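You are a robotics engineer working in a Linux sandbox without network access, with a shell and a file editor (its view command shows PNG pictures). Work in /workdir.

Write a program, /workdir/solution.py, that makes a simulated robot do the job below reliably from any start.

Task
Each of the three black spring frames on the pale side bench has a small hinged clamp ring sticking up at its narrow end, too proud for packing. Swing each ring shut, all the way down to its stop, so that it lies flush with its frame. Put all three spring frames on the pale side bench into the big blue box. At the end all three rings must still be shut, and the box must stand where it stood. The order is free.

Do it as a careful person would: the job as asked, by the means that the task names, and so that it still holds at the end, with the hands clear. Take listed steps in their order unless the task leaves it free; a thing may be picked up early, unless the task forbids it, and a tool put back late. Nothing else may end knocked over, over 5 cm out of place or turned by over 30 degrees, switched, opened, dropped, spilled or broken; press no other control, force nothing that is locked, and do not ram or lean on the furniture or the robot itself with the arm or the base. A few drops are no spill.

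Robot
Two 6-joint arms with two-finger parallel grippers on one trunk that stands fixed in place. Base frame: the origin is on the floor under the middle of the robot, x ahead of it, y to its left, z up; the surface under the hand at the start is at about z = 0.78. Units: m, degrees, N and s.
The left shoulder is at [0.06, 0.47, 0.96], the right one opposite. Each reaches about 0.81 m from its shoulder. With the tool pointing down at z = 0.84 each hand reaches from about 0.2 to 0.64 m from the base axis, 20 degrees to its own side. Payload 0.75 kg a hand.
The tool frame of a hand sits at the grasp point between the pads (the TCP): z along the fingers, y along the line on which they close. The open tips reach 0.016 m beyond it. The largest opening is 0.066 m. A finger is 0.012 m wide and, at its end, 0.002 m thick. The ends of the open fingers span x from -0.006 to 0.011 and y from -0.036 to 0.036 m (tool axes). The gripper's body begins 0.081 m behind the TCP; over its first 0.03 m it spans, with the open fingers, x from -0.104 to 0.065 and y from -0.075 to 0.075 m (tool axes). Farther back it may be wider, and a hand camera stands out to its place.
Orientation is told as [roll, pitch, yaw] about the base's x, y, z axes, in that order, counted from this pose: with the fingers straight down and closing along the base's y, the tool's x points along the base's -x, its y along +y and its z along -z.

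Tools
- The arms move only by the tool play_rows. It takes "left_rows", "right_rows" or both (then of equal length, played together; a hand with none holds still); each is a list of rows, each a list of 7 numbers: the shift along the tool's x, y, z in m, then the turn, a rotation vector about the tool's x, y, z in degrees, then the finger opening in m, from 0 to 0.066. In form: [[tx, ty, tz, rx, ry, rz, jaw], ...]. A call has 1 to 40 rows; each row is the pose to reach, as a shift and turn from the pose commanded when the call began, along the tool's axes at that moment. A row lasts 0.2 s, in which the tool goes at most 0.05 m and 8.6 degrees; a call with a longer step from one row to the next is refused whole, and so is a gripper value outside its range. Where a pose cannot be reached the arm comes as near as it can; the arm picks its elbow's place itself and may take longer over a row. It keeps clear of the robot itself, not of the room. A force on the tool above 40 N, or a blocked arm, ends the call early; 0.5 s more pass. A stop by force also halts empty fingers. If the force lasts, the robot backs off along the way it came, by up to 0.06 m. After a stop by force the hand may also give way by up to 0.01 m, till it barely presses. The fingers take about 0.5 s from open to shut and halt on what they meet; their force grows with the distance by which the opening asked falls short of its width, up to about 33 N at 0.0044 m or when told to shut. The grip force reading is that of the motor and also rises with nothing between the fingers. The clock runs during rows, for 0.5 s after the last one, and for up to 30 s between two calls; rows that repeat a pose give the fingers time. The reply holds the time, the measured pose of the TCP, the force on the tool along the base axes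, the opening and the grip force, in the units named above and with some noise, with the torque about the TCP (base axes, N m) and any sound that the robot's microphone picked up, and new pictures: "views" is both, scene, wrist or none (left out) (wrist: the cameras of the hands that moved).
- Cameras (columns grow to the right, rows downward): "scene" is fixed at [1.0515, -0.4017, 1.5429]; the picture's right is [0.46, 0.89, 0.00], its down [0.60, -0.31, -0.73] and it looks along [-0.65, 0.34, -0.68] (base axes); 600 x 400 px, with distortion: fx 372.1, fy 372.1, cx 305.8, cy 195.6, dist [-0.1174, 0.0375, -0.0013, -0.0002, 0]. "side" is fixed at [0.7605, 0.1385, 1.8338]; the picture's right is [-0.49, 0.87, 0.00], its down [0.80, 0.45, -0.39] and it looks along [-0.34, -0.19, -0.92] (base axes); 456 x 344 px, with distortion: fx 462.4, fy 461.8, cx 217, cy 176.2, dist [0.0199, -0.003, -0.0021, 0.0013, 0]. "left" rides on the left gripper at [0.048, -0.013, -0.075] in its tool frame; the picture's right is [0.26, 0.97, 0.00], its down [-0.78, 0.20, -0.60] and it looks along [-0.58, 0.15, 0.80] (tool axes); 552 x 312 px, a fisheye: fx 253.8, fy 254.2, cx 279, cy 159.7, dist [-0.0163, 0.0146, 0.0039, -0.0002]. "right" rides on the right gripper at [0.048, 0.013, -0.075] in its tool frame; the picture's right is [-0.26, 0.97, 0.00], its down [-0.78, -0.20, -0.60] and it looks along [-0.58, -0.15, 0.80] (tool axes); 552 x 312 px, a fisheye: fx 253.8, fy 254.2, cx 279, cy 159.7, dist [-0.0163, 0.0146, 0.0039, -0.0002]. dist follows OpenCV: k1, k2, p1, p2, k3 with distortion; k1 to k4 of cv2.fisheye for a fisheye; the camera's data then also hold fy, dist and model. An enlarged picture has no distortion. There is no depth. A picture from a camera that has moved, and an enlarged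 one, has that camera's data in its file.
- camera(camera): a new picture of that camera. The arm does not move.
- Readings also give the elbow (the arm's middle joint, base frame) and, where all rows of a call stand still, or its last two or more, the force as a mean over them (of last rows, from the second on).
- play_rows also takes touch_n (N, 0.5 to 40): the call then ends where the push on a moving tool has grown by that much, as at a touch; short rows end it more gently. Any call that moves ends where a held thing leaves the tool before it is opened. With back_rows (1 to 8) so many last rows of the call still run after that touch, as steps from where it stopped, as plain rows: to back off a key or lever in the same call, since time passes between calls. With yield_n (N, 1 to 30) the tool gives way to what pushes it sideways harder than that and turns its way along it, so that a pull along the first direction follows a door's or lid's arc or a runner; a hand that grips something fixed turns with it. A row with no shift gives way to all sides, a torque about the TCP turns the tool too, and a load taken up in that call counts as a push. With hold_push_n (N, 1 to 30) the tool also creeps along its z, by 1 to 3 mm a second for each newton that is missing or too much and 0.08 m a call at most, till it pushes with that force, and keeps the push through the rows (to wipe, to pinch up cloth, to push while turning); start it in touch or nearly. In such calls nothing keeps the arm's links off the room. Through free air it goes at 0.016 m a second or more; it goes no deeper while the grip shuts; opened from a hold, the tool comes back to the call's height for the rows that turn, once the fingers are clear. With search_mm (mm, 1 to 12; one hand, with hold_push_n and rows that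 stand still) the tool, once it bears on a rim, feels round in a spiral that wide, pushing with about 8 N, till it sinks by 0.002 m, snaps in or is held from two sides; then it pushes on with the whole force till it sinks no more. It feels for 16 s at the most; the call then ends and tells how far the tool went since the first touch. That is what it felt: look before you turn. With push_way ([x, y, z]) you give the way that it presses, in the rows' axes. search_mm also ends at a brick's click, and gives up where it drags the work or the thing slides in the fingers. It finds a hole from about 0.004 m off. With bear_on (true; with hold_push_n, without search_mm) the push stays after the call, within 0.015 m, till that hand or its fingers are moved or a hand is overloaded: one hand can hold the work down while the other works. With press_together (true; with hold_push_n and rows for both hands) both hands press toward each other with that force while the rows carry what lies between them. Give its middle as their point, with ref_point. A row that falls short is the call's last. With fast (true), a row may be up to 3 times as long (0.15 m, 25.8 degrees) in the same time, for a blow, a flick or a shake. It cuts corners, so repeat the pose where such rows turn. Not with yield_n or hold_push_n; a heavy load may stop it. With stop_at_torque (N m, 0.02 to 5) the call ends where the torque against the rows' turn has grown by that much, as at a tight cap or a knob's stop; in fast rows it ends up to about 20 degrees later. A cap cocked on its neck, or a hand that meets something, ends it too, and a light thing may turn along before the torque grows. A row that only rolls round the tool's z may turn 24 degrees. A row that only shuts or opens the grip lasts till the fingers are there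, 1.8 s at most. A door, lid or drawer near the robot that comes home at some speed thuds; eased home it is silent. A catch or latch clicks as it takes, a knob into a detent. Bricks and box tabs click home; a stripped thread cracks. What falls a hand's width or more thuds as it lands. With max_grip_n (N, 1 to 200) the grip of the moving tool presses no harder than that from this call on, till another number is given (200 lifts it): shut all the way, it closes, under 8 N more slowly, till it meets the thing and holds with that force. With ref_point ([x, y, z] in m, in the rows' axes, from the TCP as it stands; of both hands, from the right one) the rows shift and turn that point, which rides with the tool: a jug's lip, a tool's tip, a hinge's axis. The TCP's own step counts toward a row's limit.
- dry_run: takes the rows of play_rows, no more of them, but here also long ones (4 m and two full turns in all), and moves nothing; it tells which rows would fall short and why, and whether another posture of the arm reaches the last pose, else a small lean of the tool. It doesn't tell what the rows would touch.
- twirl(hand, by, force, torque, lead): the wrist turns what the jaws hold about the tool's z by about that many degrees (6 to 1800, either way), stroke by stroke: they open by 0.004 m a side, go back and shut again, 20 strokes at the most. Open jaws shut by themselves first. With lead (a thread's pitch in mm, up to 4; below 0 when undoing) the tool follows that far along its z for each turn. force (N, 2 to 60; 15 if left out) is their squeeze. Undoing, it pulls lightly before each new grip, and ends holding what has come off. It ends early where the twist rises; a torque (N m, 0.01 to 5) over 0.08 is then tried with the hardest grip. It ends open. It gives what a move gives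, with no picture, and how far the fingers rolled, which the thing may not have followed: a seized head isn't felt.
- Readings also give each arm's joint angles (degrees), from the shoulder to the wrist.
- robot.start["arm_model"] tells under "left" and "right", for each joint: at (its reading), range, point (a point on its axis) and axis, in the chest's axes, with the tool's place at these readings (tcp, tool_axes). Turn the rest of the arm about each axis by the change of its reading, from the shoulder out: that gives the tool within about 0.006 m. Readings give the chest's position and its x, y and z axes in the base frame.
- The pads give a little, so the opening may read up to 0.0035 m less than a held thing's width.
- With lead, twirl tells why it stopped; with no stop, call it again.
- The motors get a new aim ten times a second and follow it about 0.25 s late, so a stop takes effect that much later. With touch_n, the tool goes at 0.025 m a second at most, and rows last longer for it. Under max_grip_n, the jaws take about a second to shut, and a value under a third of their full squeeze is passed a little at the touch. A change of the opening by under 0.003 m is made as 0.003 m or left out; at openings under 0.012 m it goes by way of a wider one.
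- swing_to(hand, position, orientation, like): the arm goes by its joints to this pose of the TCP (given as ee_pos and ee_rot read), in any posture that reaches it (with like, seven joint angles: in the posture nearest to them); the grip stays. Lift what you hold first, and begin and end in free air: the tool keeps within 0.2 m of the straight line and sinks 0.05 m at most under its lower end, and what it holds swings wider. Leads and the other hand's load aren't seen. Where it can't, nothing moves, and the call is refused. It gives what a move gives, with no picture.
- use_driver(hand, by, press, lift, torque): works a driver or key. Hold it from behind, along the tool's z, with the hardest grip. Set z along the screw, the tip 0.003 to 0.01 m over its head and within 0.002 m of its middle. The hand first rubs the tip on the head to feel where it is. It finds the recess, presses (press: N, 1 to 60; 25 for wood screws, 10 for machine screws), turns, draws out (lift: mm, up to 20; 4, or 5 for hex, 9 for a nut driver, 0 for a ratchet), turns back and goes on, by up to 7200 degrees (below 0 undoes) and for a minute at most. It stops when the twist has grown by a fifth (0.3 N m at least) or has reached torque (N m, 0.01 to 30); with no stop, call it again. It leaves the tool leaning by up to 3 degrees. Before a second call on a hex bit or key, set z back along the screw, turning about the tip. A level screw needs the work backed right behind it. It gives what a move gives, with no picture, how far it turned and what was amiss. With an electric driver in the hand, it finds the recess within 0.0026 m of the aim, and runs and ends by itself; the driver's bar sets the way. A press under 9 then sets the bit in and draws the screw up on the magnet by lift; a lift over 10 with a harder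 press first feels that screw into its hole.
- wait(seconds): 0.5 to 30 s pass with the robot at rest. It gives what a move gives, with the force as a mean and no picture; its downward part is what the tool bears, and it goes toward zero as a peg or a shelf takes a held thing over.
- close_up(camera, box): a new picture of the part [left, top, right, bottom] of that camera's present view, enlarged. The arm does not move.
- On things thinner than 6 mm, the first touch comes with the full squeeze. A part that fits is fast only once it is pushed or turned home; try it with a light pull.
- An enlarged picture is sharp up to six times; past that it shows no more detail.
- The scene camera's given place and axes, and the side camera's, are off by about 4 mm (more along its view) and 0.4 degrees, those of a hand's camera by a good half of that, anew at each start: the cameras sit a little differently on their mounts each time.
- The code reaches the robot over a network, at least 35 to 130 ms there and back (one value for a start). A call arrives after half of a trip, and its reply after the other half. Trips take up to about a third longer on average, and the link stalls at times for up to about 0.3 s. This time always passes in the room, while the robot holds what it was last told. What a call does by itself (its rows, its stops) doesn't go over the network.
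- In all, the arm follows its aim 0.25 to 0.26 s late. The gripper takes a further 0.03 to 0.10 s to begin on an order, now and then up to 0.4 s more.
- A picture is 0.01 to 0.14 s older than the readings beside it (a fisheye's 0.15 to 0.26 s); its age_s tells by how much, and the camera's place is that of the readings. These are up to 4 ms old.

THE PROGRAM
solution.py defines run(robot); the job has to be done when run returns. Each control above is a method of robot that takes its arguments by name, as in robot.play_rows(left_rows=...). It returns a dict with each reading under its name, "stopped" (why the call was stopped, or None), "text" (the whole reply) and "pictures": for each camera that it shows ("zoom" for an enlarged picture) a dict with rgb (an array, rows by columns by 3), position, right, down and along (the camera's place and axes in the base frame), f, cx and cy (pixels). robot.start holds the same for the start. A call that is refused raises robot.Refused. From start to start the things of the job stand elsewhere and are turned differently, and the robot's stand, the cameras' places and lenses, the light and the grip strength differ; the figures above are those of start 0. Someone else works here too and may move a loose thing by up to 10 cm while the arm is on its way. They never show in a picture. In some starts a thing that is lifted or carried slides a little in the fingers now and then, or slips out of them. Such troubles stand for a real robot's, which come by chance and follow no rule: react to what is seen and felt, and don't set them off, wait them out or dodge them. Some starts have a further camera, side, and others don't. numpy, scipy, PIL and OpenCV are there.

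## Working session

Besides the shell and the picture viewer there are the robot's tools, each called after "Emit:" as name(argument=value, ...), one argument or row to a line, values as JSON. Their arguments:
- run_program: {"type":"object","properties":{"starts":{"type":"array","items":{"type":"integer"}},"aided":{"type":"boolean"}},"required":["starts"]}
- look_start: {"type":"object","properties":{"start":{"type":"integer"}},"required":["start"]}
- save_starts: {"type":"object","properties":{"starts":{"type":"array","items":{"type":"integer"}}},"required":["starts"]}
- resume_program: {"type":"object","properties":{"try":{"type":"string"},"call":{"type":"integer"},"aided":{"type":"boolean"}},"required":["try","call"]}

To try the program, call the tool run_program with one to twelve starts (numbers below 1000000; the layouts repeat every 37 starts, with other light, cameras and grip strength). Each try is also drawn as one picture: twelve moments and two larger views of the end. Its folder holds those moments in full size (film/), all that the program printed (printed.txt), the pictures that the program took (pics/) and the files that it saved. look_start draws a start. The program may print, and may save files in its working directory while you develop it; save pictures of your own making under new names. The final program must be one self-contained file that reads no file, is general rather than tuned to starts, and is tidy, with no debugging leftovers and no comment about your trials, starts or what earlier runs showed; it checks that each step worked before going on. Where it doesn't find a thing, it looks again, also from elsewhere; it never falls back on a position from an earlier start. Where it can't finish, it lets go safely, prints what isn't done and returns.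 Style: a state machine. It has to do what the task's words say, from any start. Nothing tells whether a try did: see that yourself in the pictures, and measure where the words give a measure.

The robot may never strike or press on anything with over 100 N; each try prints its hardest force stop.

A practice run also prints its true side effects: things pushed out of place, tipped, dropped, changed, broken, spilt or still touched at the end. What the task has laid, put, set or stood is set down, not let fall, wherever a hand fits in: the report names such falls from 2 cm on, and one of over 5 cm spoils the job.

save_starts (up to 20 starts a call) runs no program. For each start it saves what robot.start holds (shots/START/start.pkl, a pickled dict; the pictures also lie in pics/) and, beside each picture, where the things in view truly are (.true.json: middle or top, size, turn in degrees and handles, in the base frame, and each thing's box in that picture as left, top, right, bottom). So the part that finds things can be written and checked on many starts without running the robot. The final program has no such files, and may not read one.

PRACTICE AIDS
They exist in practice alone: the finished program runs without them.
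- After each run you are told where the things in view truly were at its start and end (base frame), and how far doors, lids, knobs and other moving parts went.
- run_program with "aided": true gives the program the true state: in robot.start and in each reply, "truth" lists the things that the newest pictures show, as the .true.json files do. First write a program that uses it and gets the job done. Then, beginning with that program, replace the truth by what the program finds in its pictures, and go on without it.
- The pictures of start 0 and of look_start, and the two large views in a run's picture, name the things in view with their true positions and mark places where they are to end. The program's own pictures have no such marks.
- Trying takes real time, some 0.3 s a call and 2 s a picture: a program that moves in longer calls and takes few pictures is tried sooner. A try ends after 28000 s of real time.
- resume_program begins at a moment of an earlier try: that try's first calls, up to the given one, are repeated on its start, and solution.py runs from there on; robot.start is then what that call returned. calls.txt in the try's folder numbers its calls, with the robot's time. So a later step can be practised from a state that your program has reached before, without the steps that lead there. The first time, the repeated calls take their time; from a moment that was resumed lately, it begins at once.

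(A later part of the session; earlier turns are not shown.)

```bash
cd /workdir; cmp solution.py good_041.py && echo same; wc -l solution.py; ls src; wc -l src/*; ls | head -150
```

```text
same
1890 solution.py
0_debug.py
a_geom.py
b_vision.py
c_box.py
d_arm.py
d_survey.py
e_control.py
f_room.py
g_plan.py
g_right.py
h_job.py
   18 src/0_debug.py
  169 src/a_geom.py
  293 src/b_vision.py
   85 src/c_box.py
   66 src/d_arm.py
  118 src/d_survey.py
  151 src/e_control.py
  203 src/f_room.py
  160 src/g_plan.py
   62 src/g_right.py
  594 src/h_job.py
 1919 total
__pycache__
a.txt
an1.py
an10.py
an11.py
an12.py
an13.py
an14.py
an15.py
an2.py
an3.py
an4.py
an5.py
an6.py
an7.py
an8.py
an9.py
b.txt
ba.py
build.sh
bx0.py
bx1.py
cal2.pkl
cal5.pkl
calx2.pkl
calx5.pkl
cams_ba.pkl
cand_041.py
dev.py
ex1.py
ex10.py
ex11.py
ex12.py
ex2.py
ex3.py
ex4.py
ex5.py
ex6.py
ex7.py
ex8.py
ex9.py
exconfirm.py
exdrop.py
exflip.py
exlean.py
exlib.py
exlimit.py
exmodel.py
exneg.py
exp.py
final.py
fit1.py
fit2.pkl
fit2.py
fit3.pkl
fit3.py
fit4.pkl
fit4.py
g1.py
good_027.py
good_029.py
good_041.py
header.txt
hg1.py
kf1.py
lf.sh
lg.sh
lib0.py
log.txt
mont.py
ov1.py
ov2.py
ov3.py
ov4.py
ov5.py
p1.py
pack1.py
pics
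pl0.py
pl1.py
pl2.py
pl3.py
pl4.py
pl5.py
pl6.py
pl7.py
pl8.py
pl9.py
reach1.py
reach2.py
rp.py
runs
shots
solution.py
src
src_bak_025
src_bak_027
src_bak_029
src_bak_038
src_bak_041
start0
summ.py
t.png
t1.py
tile.py
truth.py
v
```

```bash
cd /workdir; cat src/h_job.py | sed -n 1,330p
```

```text
# ---------------------------------------------------------------- the job

FRAME_COUNT = 3
MOST_SETBACKS, MOST_SEARCHES, MOST_TASKS, MOST_PRESSES = 16, 3, 60, 6
SHUT, NEARLY_SHUT = 4.0, 12.0       # ring angles, as seen
HELD_WIDTHS, RAILS_WIDTH = (0.03, 0.064), 0.053
BENCH_LOW, BENCH_HIGH = np.array([0.18, -0.62]), np.array([0.7, 0.6])
LOOKOUTS = [(0.33, 0.36), (0.33, -0.36), (0.33, 0.12), (0.33, -0.12),
            (0.5, 0.42), (0.5, -0.42), (0.24, 0.0), (0.26, 0.46), (0.26, -0.46)]


class Setback(Exception):
    """A step did not work; the state machine backs off and chooses anew."""


@dataclass
class Task:
    frame: Frame
    arm: Arm
    stance: np.ndarray = None       # the tool in the frame's axes
    target: np.ndarray = None       # where the frame is to stand; None to shut its ring
    into_box: bool = False
    route: np.ndarray = None        # the tool's poses that lead a frame which lies on its back


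def route_task(frame, arm, route, stances):
    return Task(frame, arm, stances[0], route[-1], route=(route @ stances)[1:])


class Packer:
    """The state machine. Each state is a method that returns the next one."""

    def __init__(self, robot):
        self.robot, self.rng, self.survey = robot, np.random.default_rng(0), Survey()
        self.arms = [Arm(robot, name, self.survey) for name in ("left", "right")]
        self.box, self.watched, self.frames = None, None, []
        self.ground = np.zeros((0, 2))      # points that are known to be bench
        self.task, self.tasks, self.setbacks, self.searches = None, 0, 0, 0

    @property
    def boxed(self):
        return [frame for frame in self.frames if frame.boxed]

    @property
    def waiting(self):
        return [frame for frame in self.frames if not frame.boxed]

    @property
    def missing(self):
        return FRAME_COUNT - sum(not frame.doubtful for frame in self.frames)

    # -- moving

    def room(self, arm, without=None, low=JOINT_LOW):
        width = np.max(np.abs(self.ground[:, 1]) + 0.09, initial=0.6)
        return Room(arm, self.box.place, [frame for frame in self.frames if frame is not without], width, low)

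    def rooms(self, without=None, low=JOINT_LOW):
        return [self.room(arm, without, low) for arm in self.arms]

    def way(self, arm, start, goal):
        room = self.room(arm, None if arm.held is None else self.task.frame)
        path = find_way(room, start, goal, arm.held)
        if path is None:
            raise Setback("no free way")
        note("  way", arm.name, len(path), "rows, clear", room.clearance(path, arm.held).min() / MM, "elbow", path[:, 2].min())
        return path

    def drive(self, arm, path):
        if not arm.follow(path) or arm.miss(path[-1]) > 0.03:
            lost = arm.held is not None and not self.holds(arm)
            raise Setback("the frame has left the hand" if lost else "the arm was stopped on its way")

    def go(self, arm, joints):
        """Goes to these joints round all that is known, with the other arm at rest."""
        for other in self.arms:
            if other is not arm:
                self.park(other)
        self.drive(arm, self.way(arm, arm.joints, joints))

    def park(self, arm):
        if span(arm.joints, arm.rest) > 0.04:
            self.drive(arm, self.way(arm, arm.joints, arm.rest))

    def glide(self, arm, tools, step, tolerance=None):
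        """Goes straight through these poses; with a tolerance, works off the rest in free air."""
        path = arm.line(tools, step)
        self.drive(arm, path)
        if tolerance:
            arm.settle(path[-1], tolerance)

    def arrival(self, height):
        """The held frame's pose so high over its target, tilted if it has slid and the hand lacks room."""
        arm, target = self.task.arm, self.task.target
        slid = rotation_vector(target[:3, :3] @ (self.task.stance @ arm.held)[:3, :3] @ target[:3, :3].T) * (1, 1, 0)
        shares = np.linspace(0, 1, 6)
        places = np.array([nudged(target, np.r_[0, 0, 0, share * slid]) for share in shares])
        ease = self.room(arm, self.task.frame, STRETCHED_LOW).ease(places @ inverse(arm.held))
        return raised(places[np.argmax(np.minimum(ease, ENOUGH / 2) - shares * MM)], height)

    def way_to_target(self):
        arm = self.task.arm
        return self.way(arm, arm.joints, arm.setting(self.arrival(HOVER), most=arm.setting(self.arrival(0))[1] - 0.6))

    def sink(self, height):
        """Lowers the held frame to this height over its target; tells whether it went freely."""
        arm = self.task.arm
        joints = arm.setting(self.arrival(height), least=arm.joints[1] + 0.2)
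        free = arm.follow(np.linspace(arm.joints, joints, int(arm.miss(joints) / 0.005) + 3)[1:])
        if free and height > 0 and arm.miss(joints) < 8 * MM:
            arm.learn(joints)
        return free

    # -- looking

    def fixed_view(self, camera):
        return View(self.robot.camera(camera=camera)["pictures"][camera])

    def view_of(self, arm, aim, distance, near=None, marks=np.zeros((0, 3)), side=np.zeros(3), unlike=None):
        """A picture of a point, from the fitting posture nearest to the given joints; None if there is none."""
        postures = viewpoints(self.room(arm), arm.mount, aim, distance, marks, side)
        if unlike is not None:
            postures = postures[np.abs(postures[:, 5] - unlike[5]) > 70]
        if not len(postures):
            return None
        self.go(arm, postures[np.argmin(span(arm.joints if near is None else near, postures))])
        return arm.look()

    def inspect(self, arm, frame, near=None):
        """Measures a frame and its ring from near by, and from elsewhere if that fails.
        From the wide end a shut ring looks much like a half open one, so a lowered ring is seen from the other."""
        for distance, unlike in ((0.23, False), (0.3, True)):
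            view = self.view_of(arm, apply(frame.place, MIDDLE), distance, near, apply(frame.place, OUTLINE[:, :3]),
                                frame.place[:3, 1] * (frame.ring < 60), arm.joints if unlike else None)
            if view is None:
                continue
            sighting = sight_frame(view, frame.place, frame.ring)
            if sighting := self.recognise(view, frame, sighting, sighting.certain):
                frame.ring = sighting.ring
                frame.shut &= frame.ring < SHUT or frame.presses >= MOST_PRESSES
                return
        raise Setback("the frame is not where it was")

    def glance(self, arm, frame):
        """Measures where a frame stands from where the hand is; tells whether it was seen."""
        view = arm.look()
        sighting = fit_frame(view, frame.place, frame.ring, KNOWN_RING_FIT)
        return bool(self.recognise(view, frame, sighting, sighting.sure))

    def seen_in_box(self, view, frame, guess):
        """The same for a frame in the box, where shade and the other frames blur its outline."""
        view.expose_for_blue()
        sighting = fit_frame(view, guess, frame.ring, KNOWN_RING_FIT)
        return bool(self.recognise(view, frame, sighting, sighting.sure)) or sighting.likely

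    def recognise(self, view, frame, sighting, trusted):
        """Updates a frame from a trusted sighting at its last place, or else from a search round there."""
        note("  sight", desc(sighting), "| was", desc(Sighting(frame.place, frame.ring)))
        low, high = frame.place[:2, 3] - 0.13, frame.place[:2, 3] + 0.13
        for sighting in [sighting] if trusted else sight_frames(view, low, high, 2, frame.z, frame.attitude):
            if self.frame_at(sighting) in (None, frame) and frame.seen(view, sighting):
                note("   taken", desc(sighting), "surprise", self.survey.surprise, self.survey.state[view.index] * ([1] * 6 + [1000] * 3 + [1] * 3))
                return sighting
        return None

    def collect_frames(self, view, spot, attitude):
        low, high = np.maximum(BENCH_LOW, spot - 0.3), np.minimum(BENCH_HIGH, spot + 0.3)
        for sighting in sight_frames(view, low, high, FRAME_COUNT, BENCH_Z, attitude):
            note("  found", desc(sighting))
            if frame := self.frame_at(sighting):
                frame.seen(view, sighting)
            elif self.missing and (frame := Frame(self.survey, sighting.place, self.tasks > 0)).seen(view, sighting):
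                self.frames.append(frame)

    def frame_at(self, sighting):
        """The known frame that this must be, since no other would find room so near it."""
        near = [frame for frame in self.frames if gap(frame.place, sighting.place)[0] < 0.09]
        return min(near, key=lambda frame: gap(frame.place, sighting.place)[0], default=None)

    def measure_box(self, view):
        sighting = sight_box(view, self.box.place)
        note("  box", desc(sighting), "| was", desc(Sighting(self.box.place, 0)), sighting.spread is not None and np.sqrt(np.diag(sighting.spread)) * np.repeat([1000, 1], 3))
        firm = sighting.support > 0.6 and np.all(np.diag(sighting.spread) < np.repeat([4 * MM, 1.0], 3) ** 2)
        return firm and self.box.seen(view, sighting)

    def box_shift(self):
        """How the box has moved since it was last watched by the fixed camera; None if it hasn't."""
        camera, place = self.watched
        view = self.fixed_view(camera)
        sighting = sight_box(view, place, STANDING_FIT[:6])
        if sighting.support < 0.4 and (guess := search_box(view)) is not None:
            turned = 180 * (abs(wrap(yaw_of(guess) - yaw_of(place))) > 90)
            sighting = sight_box(view, guess @ upright(0, 0, turned, 0), STANDING_FIT[:6])
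        note("  box watch", desc(sighting), "| was", desc(Sighting(place, 0)))
        shift = upright(*sighting.place[:2, 3], yaw_of(sighting.place)) @ inverse(upright(*place[:2, 3], yaw_of(place)))
        corners = apply(place, np.c_[CORNERS * BOX_OUTER, np.zeros(5)])
        moved = sighting.support > 0.4 and np.linalg.norm(apply(shift, corners) - corners, axis=1).max() > 0.015
        return shift if moved else None

    def holds(self, arm):
        return arm.jaw < OPEN and HELD_WIDTHS[0] < arm.read("gripper_width") < HELD_WIDTHS[1]

    def measure_hold(self):
        """Checks that the frame is in the hand, finds how it sits there, and tells where it is."""
        arm = self.task.arm
        if not self.holds(arm):
            raise Setback("nothing in the hand")
        view = arm.look()
        for pivoted in (0, 15, -15, 30, -30, 45, -45):
            guess = arm.tool @ pose(rotation=turn("y", pivoted)) @ arm.held
            sighting = fit_frame(view, guess, self.task.frame.ring, KNOWN_RING_FIT)
            note("  hold", pivoted, desc(sighting), "in hand", change_between(inverse(self.task.stance), inverse(arm.tool) @ sighting.place) * np.repeat([1000, 1], 3), arm.read("gripper_width") / MM)
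            if sighting.sure:
                arm.held = inverse(arm.tool) @ sighting.place
                break
        return arm.tool @ arm.held

    # -- states: getting to know the bench

    def find_box(self):
        """Takes the arms out of the way and tries one camera after the other."""
        for arm in self.arms:
            arm.swing(arm.rest)
        for camera in ("scene", "side", "left", "right"):
            if camera in self.robot.start["pictures"]:
                view = self.fixed_view(camera)
                guess = search_box(view)
                if guess is not None and (sighting := sight_box(view, guess, STANDING_FIT[:6])).support > 0.4:
                    self.box, self.watched = Thing(self.survey, sighting.place, ROUGH), (camera, sighting.place)
                    return self.find_frames
        raise Setback("the box is not in sight")

    def find_frames(self):
        """Looks the bench over, spot by spot, till all frames are known; from other sides after a vain search."""
        last_seen = [self.task.arm.tool[:2, 3]] if self.task else []
        self.task = None
        for spot in np.array(last_seen + LOOKOUTS):
            if not self.missing:
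                break
            arm = self.arms[int(spot[1] < 0)]
            posture = np.r_[arm.side * -15, arm.rest[1:5], (0, 110, -110)[self.searches % 3]]
            view = self.view_of(arm, np.r_[spot, BENCH_Z], 0.42 - 0.04 * self.searches, posture)
            for attitude in (ON_FEET, ON_BACK) if self.tasks else (ON_FEET,):
                if view and self.missing:
                    self.collect_frames(view, spot, attitude)
        if self.missing and not self.waiting:
            self.searches += 1
            return self.find_frames if self.searches < MOST_SEARCHES else self.finish
        return self.choose if len(self.ground) else self.calibrate

    def calibrate(self):
        """Each hand sees a frame with its wrist turned several ways, and then the box."""
        for arm in self.arms:
            frame = min(self.frames, key=lambda frame: abs(frame.place[1, 3] - 0.25 * arm.side))
            self.task = Task(frame, arm)
            for forearm, wrist in ((30, -110), (0, 0), (-30, 110)):
                self.inspect(arm, frame, np.r_[arm.joints[:3], forearm, arm.joints[4], wrist])
            for distance in (0.55, 0.42):
                view = self.view_of(arm, apply(self.box.place, (0, 0, 0.1)), distance, np.r_[arm.joints[:3], 0, 80, 0])
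                if view:
                    self.measure_box(view)
        self.ground = apply(self.box.place, np.c_[CORNERS * BOX_BASE, np.zeros(5)])[:, :2]
        return self.choose

    # -- states: choosing

    def choose(self):
        """All rings come first, while the frames stand within easy reach; then the packing.
        A frame that has fallen on its back waits till the others are out of the way."""
        self.task, self.tasks, waiting = None, self.tasks + 1, self.waiting
        if self.missing and not waiting:
            return self.find_frames
        if not waiting or self.tasks > MOST_TASKS:
            return self.finish
        standing = [frame for frame in waiting if frame.attitude is ON_FEET]
        feet = [apply(frame.place, OUTLINE[:4, :3])[:, :2] for frame in standing if not frame.leaning]
        self.ground = np.vstack([self.ground, *feet])
        if open_rings := [frame for frame in standing if not frame.shut]:
            self.task = self.plan_ring(open_rings)
        elif standing:
            self.task = self.plan_packing(standing)
        for frame in waiting:
            if self.task is None and frame.attitude is ON_BACK:
                self.task = self.plan_turning(frame) or self.plan_sliding(frame)
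        if self.task is None:
            raise Setback("no frame can be reached")
        note("TASK", self.task.arm.name, desc(Sighting(self.task.frame.place, self.task.frame.ring)), "tilt", tilt_of(self.task.stance[:3, :3] @ TOOL_DOWN), None if self.task.target is None else desc(Sighting(self.task.target, 0)), self.task.into_box)
        return self.approach

    def free_places(self, frame, count):
        others = [other for other in self.frames if other is not frame]
        return bench_places(self.ground, self.box.place, others, frame.place, self.rng)[:count]

    def plan_ring(self, frames):
        """A frame that leans, or whose ring is hard to get at, is first moved to a better spot."""
        ease = np.array([ring_ease(self.rooms(frame), frame.place, frame.ring) for frame in frames])
        ease[[frame.leaning for frame in frames]] = -1.0
        distance = [[gap(frame.place, arm.tool)[0] for arm in self.arms] for frame in frames]
        k, hand, stance = where_best(ease - 0.004 * np.array(distance)[..., None])
        note("ring ease", ease.max(axis=2).ravel() / MM)
        if ease[k, hand, stance] > ENOUGH / 2:
            return Task(frames[k], self.arms[hand], over_ring(RING_STANCES[stance], RING_UP, RING_HOVER))
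        return self.plan_shift(frames, lambda frame, places: best_of(ring_ease(self.rooms(frame), places, frame.ring)))

    def plan_packing(self, frames):
        later = max(FRAME_COUNT - 1 - len(self.boxed), 0)
        places, worth = box_places(self.rooms(low=STRETCHED_LOW), self.box.place, self.boxed, later, self.rng)
        worth[..., FIRMNESS < 0.5] = -1.0       # too loose for the way into the box
        if worth.max(initial=-1.0) <= LEAST:
            return None
        fitting = worth >= min(worth.max() - 0.1 * abs(worth.max()), 9 * MM)
        ease = np.array([lifting_ease(self.rooms(frame), frame.place) for frame in frames])
        direct = np.where(fitting & (ease[:, None] > ENOUGH), worth + 0.1 * ease[:, None] + 3 * MM * FIRMNESS, -1.0)
        note("packing", len(places), worth.max() / MM, direct.max() / MM, fitting.sum(axis=0).ravel())
        if direct.max() > LEAST:
            k, place, hand, hold = where_best(direct)
            return Task(frames[k], self.arms[hand], GRASPS[hold], places[place], True)
        grasps = fitting.any(axis=0)
        return self.plan_hand_over(frames, grasps) or self.plan_hand_over(frames, grasps.any(axis=1, keepdims=True))

    def plan_hand_over(self, frames, grasps):
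        """A move on the bench after which a frame can be lifted in one of these ways, given by arm and grasp."""
        return self.plan_shift(frames, lambda frame, places: best_of(
            np.where(grasps, lifting_ease(self.rooms(frame), places), -1.0)))

    def plan_shift(self, frames, suitability):
        """A move on the bench that brings one of these frames where the next step suits it."""
        best, task = 0.0, None
```

```bash
cd /workdir; cat src/h_job.py | sed -n 330,600p
```

```text
        best, task = 0.0, None
        for frame in frames:
            places = self.free_places(frame, 250)
            suits = suitability(frame, places)
            places, suits = places[suits > 0], suits[suits > 0]
            ease = np.minimum(lifting_ease(self.rooms(frame), places), lifting_ease(self.rooms(frame), frame.place))
            way = np.linalg.norm(places[:, :2, 3] - frame.place[:2, 3], axis=1)
            worth = ease * FIRMNESS * (suits / (1 + 2 * way))[:, None, None]
            if worth.max(initial=0.0) > best:
                place, hand, hold = where_best(worth)
                best, task = worth.max(), Task(frame, self.arms[hand], GRASPS[hold], places[place])
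        return task

    def plan_turning(self, frame):
        ease = turning_ease(self.rooms(frame), self.ground, frame.place[None])[0]
        hand, hold = where_best(ease)
        note("turning ease", ease.ravel() / MM)
        if frame.leaning or ease[hand, hold] < ENOUGH / 2:
            return None
        return route_task(frame, self.arms[hand], frame.place @ TURNING, PINCHES[hold])

    def plan_sliding(self, frame):
        """Slides a frame on its back, held by one of its springs, to or toward where it can be turned over."""
        rooms, places = self.rooms(frame), self.free_places(frame, 1000) @ ON_BACK
        goals = places[best_of(turning_ease(rooms, self.ground, places)) > ENOUGH]
        grasps = SPRING_GRASPS[np.max([room.ease(frame.place @ SPRING_GRASPS[:, 0]) for room in self.rooms()], 0) > 0]
        note("sliding", len(goals), len(grasps))
        if not len(goals) or not len(grasps):
            return None
        places = np.vstack([some[some[:, :3, 0] @ frame.place[:3, 0] > -0.3][:50] for some in (goals, places)])
        routes = np.array([sliding_route(frame.place, place) for place in places])
        left = np.array([apart(place, goals).min() for place in places])
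        worth = route_ease(rooms, routes, grasps) / (1 + 2 * apart(frame.place, places) + 50 * left)[:, None, None]
        k, hand, hold = where_best(worth)
        note("sliding worth", worth.max() / MM, left[k] / MM)
        return route_task(frame, self.arms[hand], routes[k], grasps[hold]) if worth.max() > 0 else None

    # -- states: working on a frame

    def approach(self):
        """Sees the frame from near by, and again from just above it."""
        frame, arm, planned = self.task.frame, self.task.arm, self.task.frame.place
        hover = inverse(planned) @ raised(planned @ self.task.stance, 0 if self.task.target is None else 1.5 * HOVER)
        self.inspect(arm, frame, arm.linkage.solve(frame.place @ hover))
        if gap(planned, frame.place)[0] > 0.012 or self.task.into_box and not frame.shut:
            return self.choose
        joints = arm.linkage.solve(frame.place @ hover)
        self.go(arm, joints)
        arm.learn(joints)
        if not self.glance(arm, frame):
            self.inspect(arm, frame)
            self.go(arm, arm.linkage.solve(frame.place @ hover))
        if gap(planned, frame.place)[0] > 0.015:
            return self.choose
        if self.task.target is not None:
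            return self.take if self.task.route is None else self.right
        return self.swing_ring if frame.ring > NEARLY_SHUT else self.seat_ring

    def stroke(self, angles, firmness):
        """Leads the shut fingertips along the ring's edge at these angles, pressing on it.
        Tells how high over the shut ring they came to rest."""
        frame, arm, stance = self.task.frame, self.task.arm, self.task.stance[:3, :3]
        planned = frame.place
        arm.grip(0.0)
        self.glide(arm, [planned @ over_ring(stance, angles[0], 0.008)], 0.008, 2 * MM)
        if not self.glance(arm, frame) or gap(planned, frame.place)[0] > 5 * MM:
            raise Setback("the frame has been moved")
        depth = firmness * max(3.8 * MM, 0.025 * arm.reach(arm.joints) - 1.5 * MM)      # a stretched arm is softer
        arm.follow(arm.line(frame.place @ over_ring(stance, angles, -depth), 0.004))
        tip = apply(inverse(frame.place) @ arm.tool, FINGERTIP) - PIVOT - RING_EDGE
        note("  pressed", angles[0], tip / MM, "depth", depth / MM, arm.read("contact_force"))
        self.glide(arm, [raised(arm.tool, 0.045)], 0.012)
        arm.grip(OPEN)
        self.survey.loosen(frame.index, ROUGH)
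        frame.ring, frame.presses = 0.0, frame.presses + 1
        frame.shut = frame.presses >= MOST_PRESSES
        return tip[2]

    def swing_ring(self):
        """Drags the ring round by its top; the push from above keeps the light frame from sliding."""
        self.stroke(np.linspace(min(self.task.frame.ring, RING_UP), 0, 16), 1.0)
        return self.choose

    def seat_ring(self):
        """Presses the lowered ring straight down, and feels whether it stops flush with the frame."""
        height = self.stroke([0.0], 1.1)
        self.task.frame.shut |= -5 * MM < height < 4 * MM
        return self.choose

    def right(self):
        """Leads a frame that lies on its back along its route, and sees where it has got to."""
        frame, arm, target = self.task.frame, self.task.arm, self.task.target
        opening, widths = (PINCH_OPENING, PINCH_WIDTHS) if attitude_of(target) is ON_FEET else (OPEN, SPRING_WIDTHS)
        arm.grip(opening)
        self.glide(arm, [raised(frame.place @ self.task.stance, 0.024)], 0.008, 2 * MM)
        self.glide(arm, [frame.place @ self.task.stance], 0.006)
        note("  at pinch", change_between(frame.place @ self.task.stance, arm.tool)[:3] / MM, arm.read("contact_force"))
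        arm.grip(0.0)
        note("  pinched", arm.read("gripper_width") / MM)
        if not widths[0] < arm.read("gripper_width") < widths[1]:
            raise Setback("the fingers did not get hold of the frame")
        self.glide(arm, self.task.route, 0.008)
        note("  routed", arm.read("gripper_width") / MM, change_between(self.task.route[-1], arm.tool)[:3] / MM, arm.read("contact_force"))
        arm.grip(opening)
        self.glide(arm, [raised(arm.tool, 1.5 * HOVER)], 0.012)
        arm.grip(OPEN)
        frame.moved_to(target)
        self.inspect(arm, frame)
        return self.choose

    def take(self):
        """Grips the frame across its rails, lifts it a little and sees that it has come along."""
        frame, arm, stance = self.task.frame, self.task.arm, self.task.stance
        planned = frame.place
        self.glide(arm, [raised(planned @ stance, 0.024)], 0.008, 2 * MM)
        self.glide(arm, [planned @ stance], 0.006)
        self.survey.loosen(frame.index, ROUGH / 5)
        if not self.glance(arm, frame) or gap(arm.tool, frame.place @ stance)[0] > 6 * MM:
            raise Setback("the fingers did not get round the frame")
        note("  at grasp", (inverse(frame.place) @ arm.tool)[:3, 3] / MM)
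        arm.grip(0.0)
        for _ in range(2):
            if arm.read("gripper_width") > RAILS_WIDTH:     # the pads sit on the hinge's discs
                note("  on the discs", arm.read("gripper_width") / MM)
                arm.grip(OPEN)
                self.glide(arm, [pose(-3 * MM * frame.place[:3, 1]) @ arm.tool], 0.003)
                arm.grip(0.0)
        if not self.holds(arm) or arm.read("gripper_width") > RAILS_WIDTH:
            raise Setback("the fingers did not get hold of the rails")
        arm.held = inverse(stance)
        self.glide(arm, [raised(arm.tool, HOVER)], 0.01)
        self.measure_hold()
        return self.carry if self.task.into_box else self.lower

    def carry(self):
        """Takes the frame as far as it stays higher than the box's rim, and checks hold and box there."""
        arm, path = self.task.arm, self.way_to_target()
        lowest = apply(arm.linkage.tool(path) @ arm.held, LOAD[:, :3])[..., 2].min(axis=1)
        gate = np.flatnonzero(lowest > BENCH_Z + BOX_RIM + 0.015).max(initial=0)
        self.drive(arm, path[:gate + 1])
        arm.learn(path[gate])
        self.measure_hold()
        if (shift := self.box_shift()) is None:
            return self.lower
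        self.watched = self.watched[0], shift @ self.watched[1]
        for thing in (self.box, *self.boxed):
            thing.moved_to(shift @ thing.place)
        raise Setback("the box has been moved")

    def lower(self):
        """Brings the frame to just above its target, going by how it now sits in the hand."""
        arm, path = self.task.arm, self.way_to_target()
        self.drive(arm, path)
        arm.learn(path[-1])
        self.measure_hold()
        self.sink(0.012)
        return self.set_down

    def set_down(self):
        """Lowers the frame till it is seen to stand."""
        arm, target = self.task.arm, self.task.target
        for depth in (0.005, 0.012):
            self.sink(-depth)
            place = self.measure_hold()
            note("  down", change_between(target, place) * np.repeat([1000, 1], 3), arm.read("contact_force"))
            if place[2, 3] < target[2, 3] + 3 * MM and tilt_of(place) < 3:
                break
        if place[2, 3] > target[2, 3] + (0.03 if self.task.into_box else 0.012):
            raise Setback("the frame does not come down")
        return self.release

    def release(self):
        """Lets go, sees where the frame stands, and takes the hand clear."""
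        frame, arm, target = self.task.frame, self.task.arm, self.task.target
        place = arm.tool @ arm.held
        arm.grip(OPEN)
        arm.held = None
        frame.moved_to(upright(*place[:2, 3], yaw_of(place), target[2, 3] if self.task.into_box else BENCH_Z))
        if not self.task.into_box:
            self.glance(arm, frame)
            self.glide(arm, [raised(arm.tool, HOVER)], 0.01)
            return self.choose
        frame.boxed, frame.doubtful = True, not self.seen_in_box(arm.look(), frame, place)
        clear = arm.line([raised(arm.tool, HOVER)], 0.01)
        self.drive(arm, np.vstack([clear, self.way(arm, clear[-1], arm.rest)]))
        return self.confirm if frame.doubtful else self.choose

    def confirm(self):
        """Looks into the box for a frame that has not been seen standing there."""
        frame, arms = self.task.frame, sorted(self.arms, key=lambda arm: arm is not self.task.arm)
        for arm, distance in itertools.product(arms, (0.28, 0.36)):
            view = self.view_of(arm, apply(frame.place, MIDDLE), distance, marks=apply(frame.place, OUTLINE[:, :3]))
            if view and self.seen_in_box(view, frame, frame.place):
                frame.doubtful = False
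                break
        return self.choose

    # -- states: after a setback, and at the end

    def recover(self):
        """A held frame goes back where it came from; else the hand backs off and the frame is sought anew."""
        self.setbacks += 1
        if self.setbacks > MOST_SETBACKS:
            return self.finish
        if self.task is None:
            return self.find_frames if self.box else self.find_box
        frame, arm = self.task.frame, self.task.arm
        if arm.held is not None and self.holds(arm):
            self.task.target, self.task.into_box = frame.place, False
            if gap(arm.tool @ arm.held, frame.place)[0] > HOVER:
                return self.lower
            if arm.joints[1] > arm.lifting_shoulder - 6:
                arm.lifting_shoulder -= 5
            return self.set_down
        fell_at = None if arm.held is None else arm.tool @ arm.held
        self.back_off(arm)
        if fell_at is not None and np.all(np.abs(apply(inverse(self.box.place) @ fell_at, MIDDLE)[:2]) < BOX_INNER):
            frame.moved_to(upright(*fell_at[:2, 3], yaw_of(fell_at), BENCH_Z + BOX_FLOOR))
            frame.boxed = frame.doubtful = True
            return self.confirm
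        if frame in self.waiting:
            self.frames.remove(frame)
        return self.find_frames

    def back_off(self, arm):
        arm.grip(OPEN)
        arm.held = None
        if arm.tool[2, 3] < BENCH_Z + 0.16:
            arm.follow(arm.line([raised(arm.tool, 0.035)], 0.012))

    def finish(self):
        """Lets go of whatever is still held as low as it gets, parks the arms and tells what is not done."""
        for arm in self.arms:
            with suppress(Setback, self.robot.Refused):
                if arm.held is not None:
                    height = (arm.tool @ arm.held)[2, 3] - BENCH_Z
                    for _ in range(int(height / 0.015) + 1):
                        path = arm.line([raised(arm.tool, -0.015)], 0.005)
                        if not arm.follow(path) or arm.miss(path[-1]) > 0.009:
                            break
                if arm.jaw < OPEN:
                    self.back_off(arm)
                if self.box:
                    self.park(arm)
        shut = sum(frame.shut and frame.ring < SHUT for frame in self.frames)
        packed = sum(not frame.doubtful for frame in self.boxed)
        undone = [f"{FRAME_COUNT - count} {what}" for count, what in
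                  ((shut, "ring(s) not seen shut"), (packed, "frame(s) not seen in the box")) if count < FRAME_COUNT]
        if self.box and self.box_shift() is not None:
            undone.append("the box is out of place")
        print("Not done: " + "; ".join(undone) if undone else "Done: all rings are shut and all frames are in the box.")
        return None


def run(robot):
    packer = Packer(robot)
    state = packer.find_box
    while state:
        note("STATE", state.__name__, max(arm.reading["t"] for arm in packer.arms), clock())
        try:
            state = state()
        except (Setback, robot.Refused, ValueError) as setback:
            print("Setback:", setback)
            note("SETBACK", setback)
            state = None if state == packer.finish else packer.recover
```

```bash
cd /workdir; cat src/f_room.py src/g_right.py
```

```text
# ---------------------------------------------------------------- keeping clear

def cuboid_edges(low, high, spacing):
    corners = np.array(list(itertools.product(*zip(low, high))), float)
    edges = [polyline(corners[[i, i | bit]], spacing) for i in range(8) for bit in (1, 2, 4) if not i & bit]
    return np.unique(np.vstack(edges), axis=0)


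def hand_shape():
    finger = np.array([[2, 35, 12, 5], [6, 37, 0, 6], [11, 39, -15, 7], [16, 42, -32, 8],
                       [21, 44, -50, 10], [18, 45, -66, 10]]) * MM
    fingers = np.vstack([finger * (x, y, 1, 1) for x in (-1, 1) for y in (-1, 1)])
    rail = spheres(cuboid_edges((-24, -71, -97), (24, 71, -79), 15), 5)
    housing = spheres(cuboid_edges((-99, -17, -130), (-62, 17, -87), 20), 7)
    others = np.array([[53, -14, -82, 12], [53, 14, -82, 12], [0, 0, -116, 27]]) * MM
    return np.vstack([fingers, rail, housing, others])


def link_shape(start, end, half_width, radius):
    return np.vstack([spheres(polyline([(0, y, start), (0, y, end)], 14), radius) for y in (-half_width, half_width)])


def coarse_frame():
    """A few large spheres: those that make the frame's outline from above, and all."""
    outline = np.vstack([spheres(np.c_[SPRINGS / MM, np.full(4, 35)], 23.5),
                         spheres(polyline([(-29, 14, 74), (29, 14, 74)], 20), 14),
                         spheres([(0, 40, 74), (-25, -30, 66), (25, -30, 66), (-18, -64, 60), (18, -64, 60)], 10)])
    ends = [spheres(np.c_[SPRINGS / MM, np.full(4, z)], radius) for z, radius in ((9, 9), (22, 22), (58, 10))]
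    return outline, np.vstack([outline, *ends])


HAND = hand_shape()
OUTLINE, LOAD = coarse_frame()
WRIST = link_shape(10, 62, 13, 17)
FOREARM = np.vstack([link_shape(0, -90, 10, 20), spheres(polyline([(0, 0, -110), (0, 0, -260)], 25), 32)])


def cuboid_distance(points, low, high):
    beyond = np.maximum(np.subtract(low, points), points - high)
    return np.linalg.norm(np.maximum(beyond, 0), axis=-1) + np.minimum(beyond.max(axis=-1), 0)


def wall_distance(points):
    """From points in the box's own axes to its walls."""
    sideways = np.maximum(cuboid_distance(points[..., :2], -BOX_OUTER, BOX_OUTER),
                          np.min(BOX_INNER - np.abs(points[..., :2]), axis=-1))
    over = points[..., 2] - BOX_RIM
    return np.hypot(np.maximum(sideways, 0), np.maximum(over, 0)) + np.minimum(np.maximum(sideways, over), 0)


FIELD_CELL, FIELD_LOW, FIELD_HIGH = 0.004, np.array([-0.14, -0.14, -0.06]), np.array([0.14, 0.14, 0.16])
SLAB = (-0.3, -0.61, 0.7), (0.185, 0.61, 0.838)     # the robot's own foot
POST = (-0.3, -0.08, 0.7), (0.08, 0.08, 1.9)        # and its trunk
FAR = 0.2


def frame_field():
    """The distance from a frame, on a grid in its axes."""
    axes = (np.arange(a, b + FIELD_CELL / 2, FIELD_CELL) for a, b in zip(FIELD_LOW, FIELD_HIGH))
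    grid = np.stack(np.meshgrid(*axes, indexing="ij"), axis=-1)
    field = np.full(grid.shape[:3], FAR)
    for *centre, radius in LOAD:
        field = np.minimum(field, np.linalg.norm(grid - centre, axis=-1) - radius)
    return field


FIELD = frame_field()
FOOTPRINT = FIELD.min(axis=2)


def look_up(field, points):
    """Distances from a frame for points in its axes, in space or (with FOOTPRINT) seen from above."""
    cells = (points - FIELD_LOW)[..., :field.ndim] / FIELD_CELL
    near = np.all((cells > 0) & (cells < np.subtract(field.shape, 1)), axis=-1)
    distance = np.full(near.shape, FAR)
    distance[near] = map_coordinates(field, cells[near].T, order=1)
    return distance


def spacing(place, others):
    """The gaps, seen from above, between a frame and each of an array of others."""
    return np.min(look_up(FOOTPRINT, apply(inverse(place) @ others, OUTLINE[:, :3])) - OUTLINE[:, 3], axis=-1)


class Room:
    """What one arm has to keep clear of."""

    def __init__(self, arm, box, frames, width, low=JOINT_LOW):
        self.linkage, self.side, self.width, self.low = arm.linkage, arm.side, width, low
        self.lifting_shoulder = arm.lifting_shoulder
        self.to_box = inverse(box)
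        self.to_frames = [inverse(frame.place) for frame in frames]
        self.rings = [apply(frame.place, (0, 0.016, 0.095)) for frame in frames if not frame.shut]

    def distance(self, points):
        """From points to the nearest obstacle, counting as such the other arm and all beyond the bench."""
        in_box = apply(self.to_box, points)
        x, y, z = np.moveaxis(points, -1, 0)
        beside_box = cuboid_distance(in_box[..., :2], -BOX_OUTER, BOX_OUTER)
        unexplored = np.maximum(np.maximum(0.58 - x, 0.1 - beside_box), z - 1.02)
        other_arm = np.maximum(self.side * y + 0.37, 1.1 - z)
        near = [wall_distance(in_box), cuboid_distance(points, *SLAB), cuboid_distance(points, *POST),
                self.width - np.abs(y), unexplored, other_arm]
        near += [look_up(FIELD, apply(to_frame, points)) for to_frame in self.to_frames]
        near += [np.linalg.norm(points - ring, axis=-1) - 0.018 for ring in self.rings]
        return np.min(near, axis=0)

    def spheres(self, joints, held=None):
        """Centres and radii of the spheres that make up forearm, hand and load."""
        links, shapes = list(self.linkage.chain(joints)), [FOREARM, WRIST, HAND]
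        if held is not None:
            links.append(links[-1] @ held)
            shapes.append(LOAD)
        points = [apply(link, shape[:, :3]) for link, shape in zip(links, shapes)]
        return np.concatenate(points, axis=-2), np.vstack(shapes)[:, 3]

    def clearance(self, joints, held=None, floor=BENCH_Z):
        points, radii = self.spheres(joints, held)
        return np.min(np.minimum(self.distance(points), points[..., 2] - floor) - radii, axis=-1)

    def ease(self, tools):
        """For each pose of the tool the margin that is left, of room and of reach; below 0 if none."""
        joints = self.linkage.solve(tools)
        ok = slack(joints, self.low) > 0
        ease, joints = np.full(ok.shape, -1.0), joints[ok]
        reach = np.minimum(5 + 1.5 * slack(joints, self.low), 0.35 * joints[:, 2] - 3) * MM
        ease[ok] = np.minimum(self.clearance(joints), reach)
        return ease


# ---------------------------------------------------------------- finding a way

JOINT_LEVERS = np.array([8, 8, 6, 3, 3, 1.7]) * MM


def span(a, b):
    """About how far the hand moves between two sets of joints."""
    return np.linalg.norm((b - a) * JOINT_LEVERS, axis=-1)


def resampled(path, step):
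    gone = np.cumsum(np.r_[0, span(path[:-1], path[1:]) + 1e-9])
    marks = np.linspace(0, gone[-1], int(gone[-1] / step) + 3)
    return np.transpose([np.interp(marks, gone, column) for column in path.T])


def relax(room, path, held):
    """One step that shortens a path while pushing it off obstacles and keeping the load level.
    An empty hand travels high; a load stays near the bench where it can, so that a fall would be short."""
    gone = np.cumsum(np.r_[0, span(path[:-1], path[1:])])
    floor = BENCH_Z + np.minimum(0.6 * np.minimum(gone, gone[-1] - gone), 0.1 if held is None else 0.02)
    variants = path + np.vstack([np.zeros(6), 0.05 * np.eye(6)])[:, None]
    points, radii = room.spheres(variants, held)
    nearest = np.argsort(np.minimum(room.distance(points[0]), points[0, ..., 2] - floor[:, None]) - radii)[:, :10]
    points = np.take_along_axis(points, nearest[None, ..., None], axis=2)
    gaps = np.minimum(room.distance(points), points[..., 2] - floor[:, None]) - radii[nearest]
    strains = [0.006 * np.exp((0.015 - np.maximum(gaps, 0)) / 0.009) * (1 - np.minimum(gaps, 0) / 0.009),
               0.01 * np.maximum(np.maximum(STRETCHED_LOW + 3 - variants, variants - JOINT_HIGH + 2), 0)]
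    if held is not None:
        strains.append(0.08 * (room.linkage.tool(variants) @ held)[..., :2, 2])
    strains = np.concatenate(strains, axis=-1)
    slopes = np.moveaxis(strains[1:] - strains[0], 0, 1) / 0.05
    inner = len(path) - 2
    tension = np.kron(2.05 * np.eye(inner) - np.eye(inner, k=1) - np.eye(inner, k=-1), np.diag(JOINT_LEVERS ** 2))
    firmness = tension + block_diag(*(slopes @ np.swapaxes(slopes, 1, 2))[1:-1])
    pull = (slopes @ strains[0, ..., None])[1:-1, :, 0] - np.diff(path, 2, axis=0) * JOINT_LEVERS ** 2
    step = np.linalg.solve(firmness, pull.ravel()).reshape(-1, 6)
    step /= np.maximum(span(0, step) / 0.012, 1)[:, None]
    return resampled(path - np.pad(step, ((1, 1), (0, 0))), 0.014)


def find_way(room, start, goal, held):
    """Joints row by row along a roomy path, slower where it is tight; None if there is no path."""
    ends = np.array([start, goal])
    least = min(2 * MM, room.clearance(ends, held).min() - 2 * MM)
    lowest = room.spheres(ends, held)[0][..., 2].min(axis=1) - BENCH_Z
    drafts = []
    for level in (0.03, 0.07, 0.12, 0.17, 0.22, 0.28):
        out, back = (room.linkage.solve(pose(np.linspace((0, 0, 0), (0, 0, max(level - low, 0)), 5)) @ tool)
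                     for tool, low in zip(room.linkage.tool(ends), lowest))
        corners = np.vstack([start, np.clip(np.vstack([out[1:], back[:0:-1]]), STRETCHED_LOW, JOINT_HIGH), goal])
        draft = resampled(corners, 0.014)
        drafts.append((np.maximum(least - room.clearance(draft, held), 0).sum() + 0.02 * level, draft))
    for _, path in sorted(drafts, key=lambda entry: entry[0])[:3]:
        for _ in range(25):
            path = relax(room, path, held)
        path = resampled(path, 0.003)
        clearance = room.clearance(path, held)
        if clearance.min() > least:
            steps = np.clip(0.8 * clearance, *((0.009, 0.04) if held is None else (0.006, 0.028)))
            return paced(path, room.linkage.tool(path), steps)
    return None


def paced(path, tools, steps):
    """Those joints of a fine path between which the hand moves by these steps, and less near the ends."""
    moves = np.linalg.norm(np.diff(apply(tools, HAND[::8, :3]), axis=0), axis=-1).max(axis=1)
    gone = np.cumsum(np.r_[0, moves + 1e-9])
    steps = np.minimum(steps, 0.008 + 0.5 * np.minimum(gone, gone[-1] - gone))
    rows = np.cumsum(np.diff(gone, prepend=0) / steps)
    return path[np.searchsorted(rows, np.linspace(0, rows[-1], int(rows[-1]) + 2)[1:])]


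# ---------------------------------------------------------------- righting a frame that lies on its back
# A route is a series of poses of the frame; its stances are those of the tool, in the frame's axes.

CROSSBAR = np.array([0, -66, 59.6]) * MM    # the wire across the wide end; pinched, it serves as a hinge
ROLLER = np.array([0, 59.3, 35]) * MM       # between the narrow springs, on which the frame can roll
PINCH_OPENING, PINCH_DEPTH = 0.03, 0.009
PINCH_WIDTHS, SPRING_WIDTHS = (0.001, 0.009), (0.03, 0.05)
LAYING_ANGLES = range(90, -1, -15)


def rolled(angle):
    """A frame's pose, in the axes that it has when standing, with its wide end raised by this angle."""
    rotation = turn("x", -angle)
    return pose((0, ROLLER[1] - rotation[1] @ ROLLER, np.max(BODY[:, 3] - BODY[:, :3] @ rotation[2])), rotation)


def pinch(angle, facing):
    """The tool, pointing down at the crossbar of a frame that is rolled by this angle."""
    return pose(CROSSBAR, turn("zx", (facing, angle)) @ TOOL_DOWN) @ pose((0, 0, PINCH_DEPTH) - FINGERTIP)


def turning_route():
    """Up by the crossbar till the frame just hangs, and down over its narrow springs like a page.
    These have to be pressed to the bench and rolled along it, or the frame stays standing on them."""
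    footing = inverse(ON_BACK) @ upright(0, 0.085, 180, 0)
    laying = [pose((0, -np.interp(angle, (0, 45, 90), (0.05, 0.04, 0)), -np.interp(angle, (30, 60), (3 * MM, 9 * MM))))
              @ rolled(angle) for angle in LAYING_ANGLES]
    return np.vstack([[pose()], footing @ np.array([raised(rolled(90), 3 * MM), *laying])])


TURNING = turning_route()
PINCHES = np.array([[pinch(angle, facing) for angle in (360 - tilt_of(ON_BACK), 90, *LAYING_ANGLES)]
                    for facing in (0, 180)])
SPRING_GRASPS = np.array([[pose((*spring, 0.038), turn("yz", (lean, heading)))]
                          for spring in SPRINGS for heading in range(0, 360, 30) for lean in (-20, 0, 20)])


def apart(place, others):
    """How far a frame's springs move at the most from one place to each of the others."""
    return np.linalg.norm(apply(others, OUTLINE[:4, :3]) - apply(place, OUTLINE[:4, :3]), axis=-1).max(axis=-1)


def sliding_route(start, goal):
    return np.array([blend(start, goal, share) for share in np.linspace(0, 1, 9)])


def route_ease(rooms, routes, stances):
    """Margins by route, arm and stances. A frame that starts out close to something has to move away from it."""
    load = np.min(rooms[0].distance(apply(routes, LOAD[:, :3])) - LOAD[:, 3], axis=-1)
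    gone = np.linalg.norm(routes[..., :3, 3] - routes[:, :1, :3, 3], axis=-1)
    load = np.min(load + np.maximum(PLENTY - load[:, :1] - 0.4 * gone, 0), axis=1)
    ease = [[room.ease(raised(route @ stances, 2 * PLENTY)).min(axis=1) for room in rooms] for route in routes]
    return np.minimum(np.minimum(ease, PLENTY), load[:, None, None])


def turning_ease(rooms, ground, places):
    """Margins, by place, arm and pinch, for turning a frame from its back onto its feet."""
    routes = places[:, None] @ TURNING
    ease = np.minimum(route_ease(rooms, routes, PINCHES), strength(rooms, places[:, None] @ PINCHES[:, 0]))
    return np.where(on_ground(ground, routes[:, -1])[:, None, None], ease, -1.0)
```

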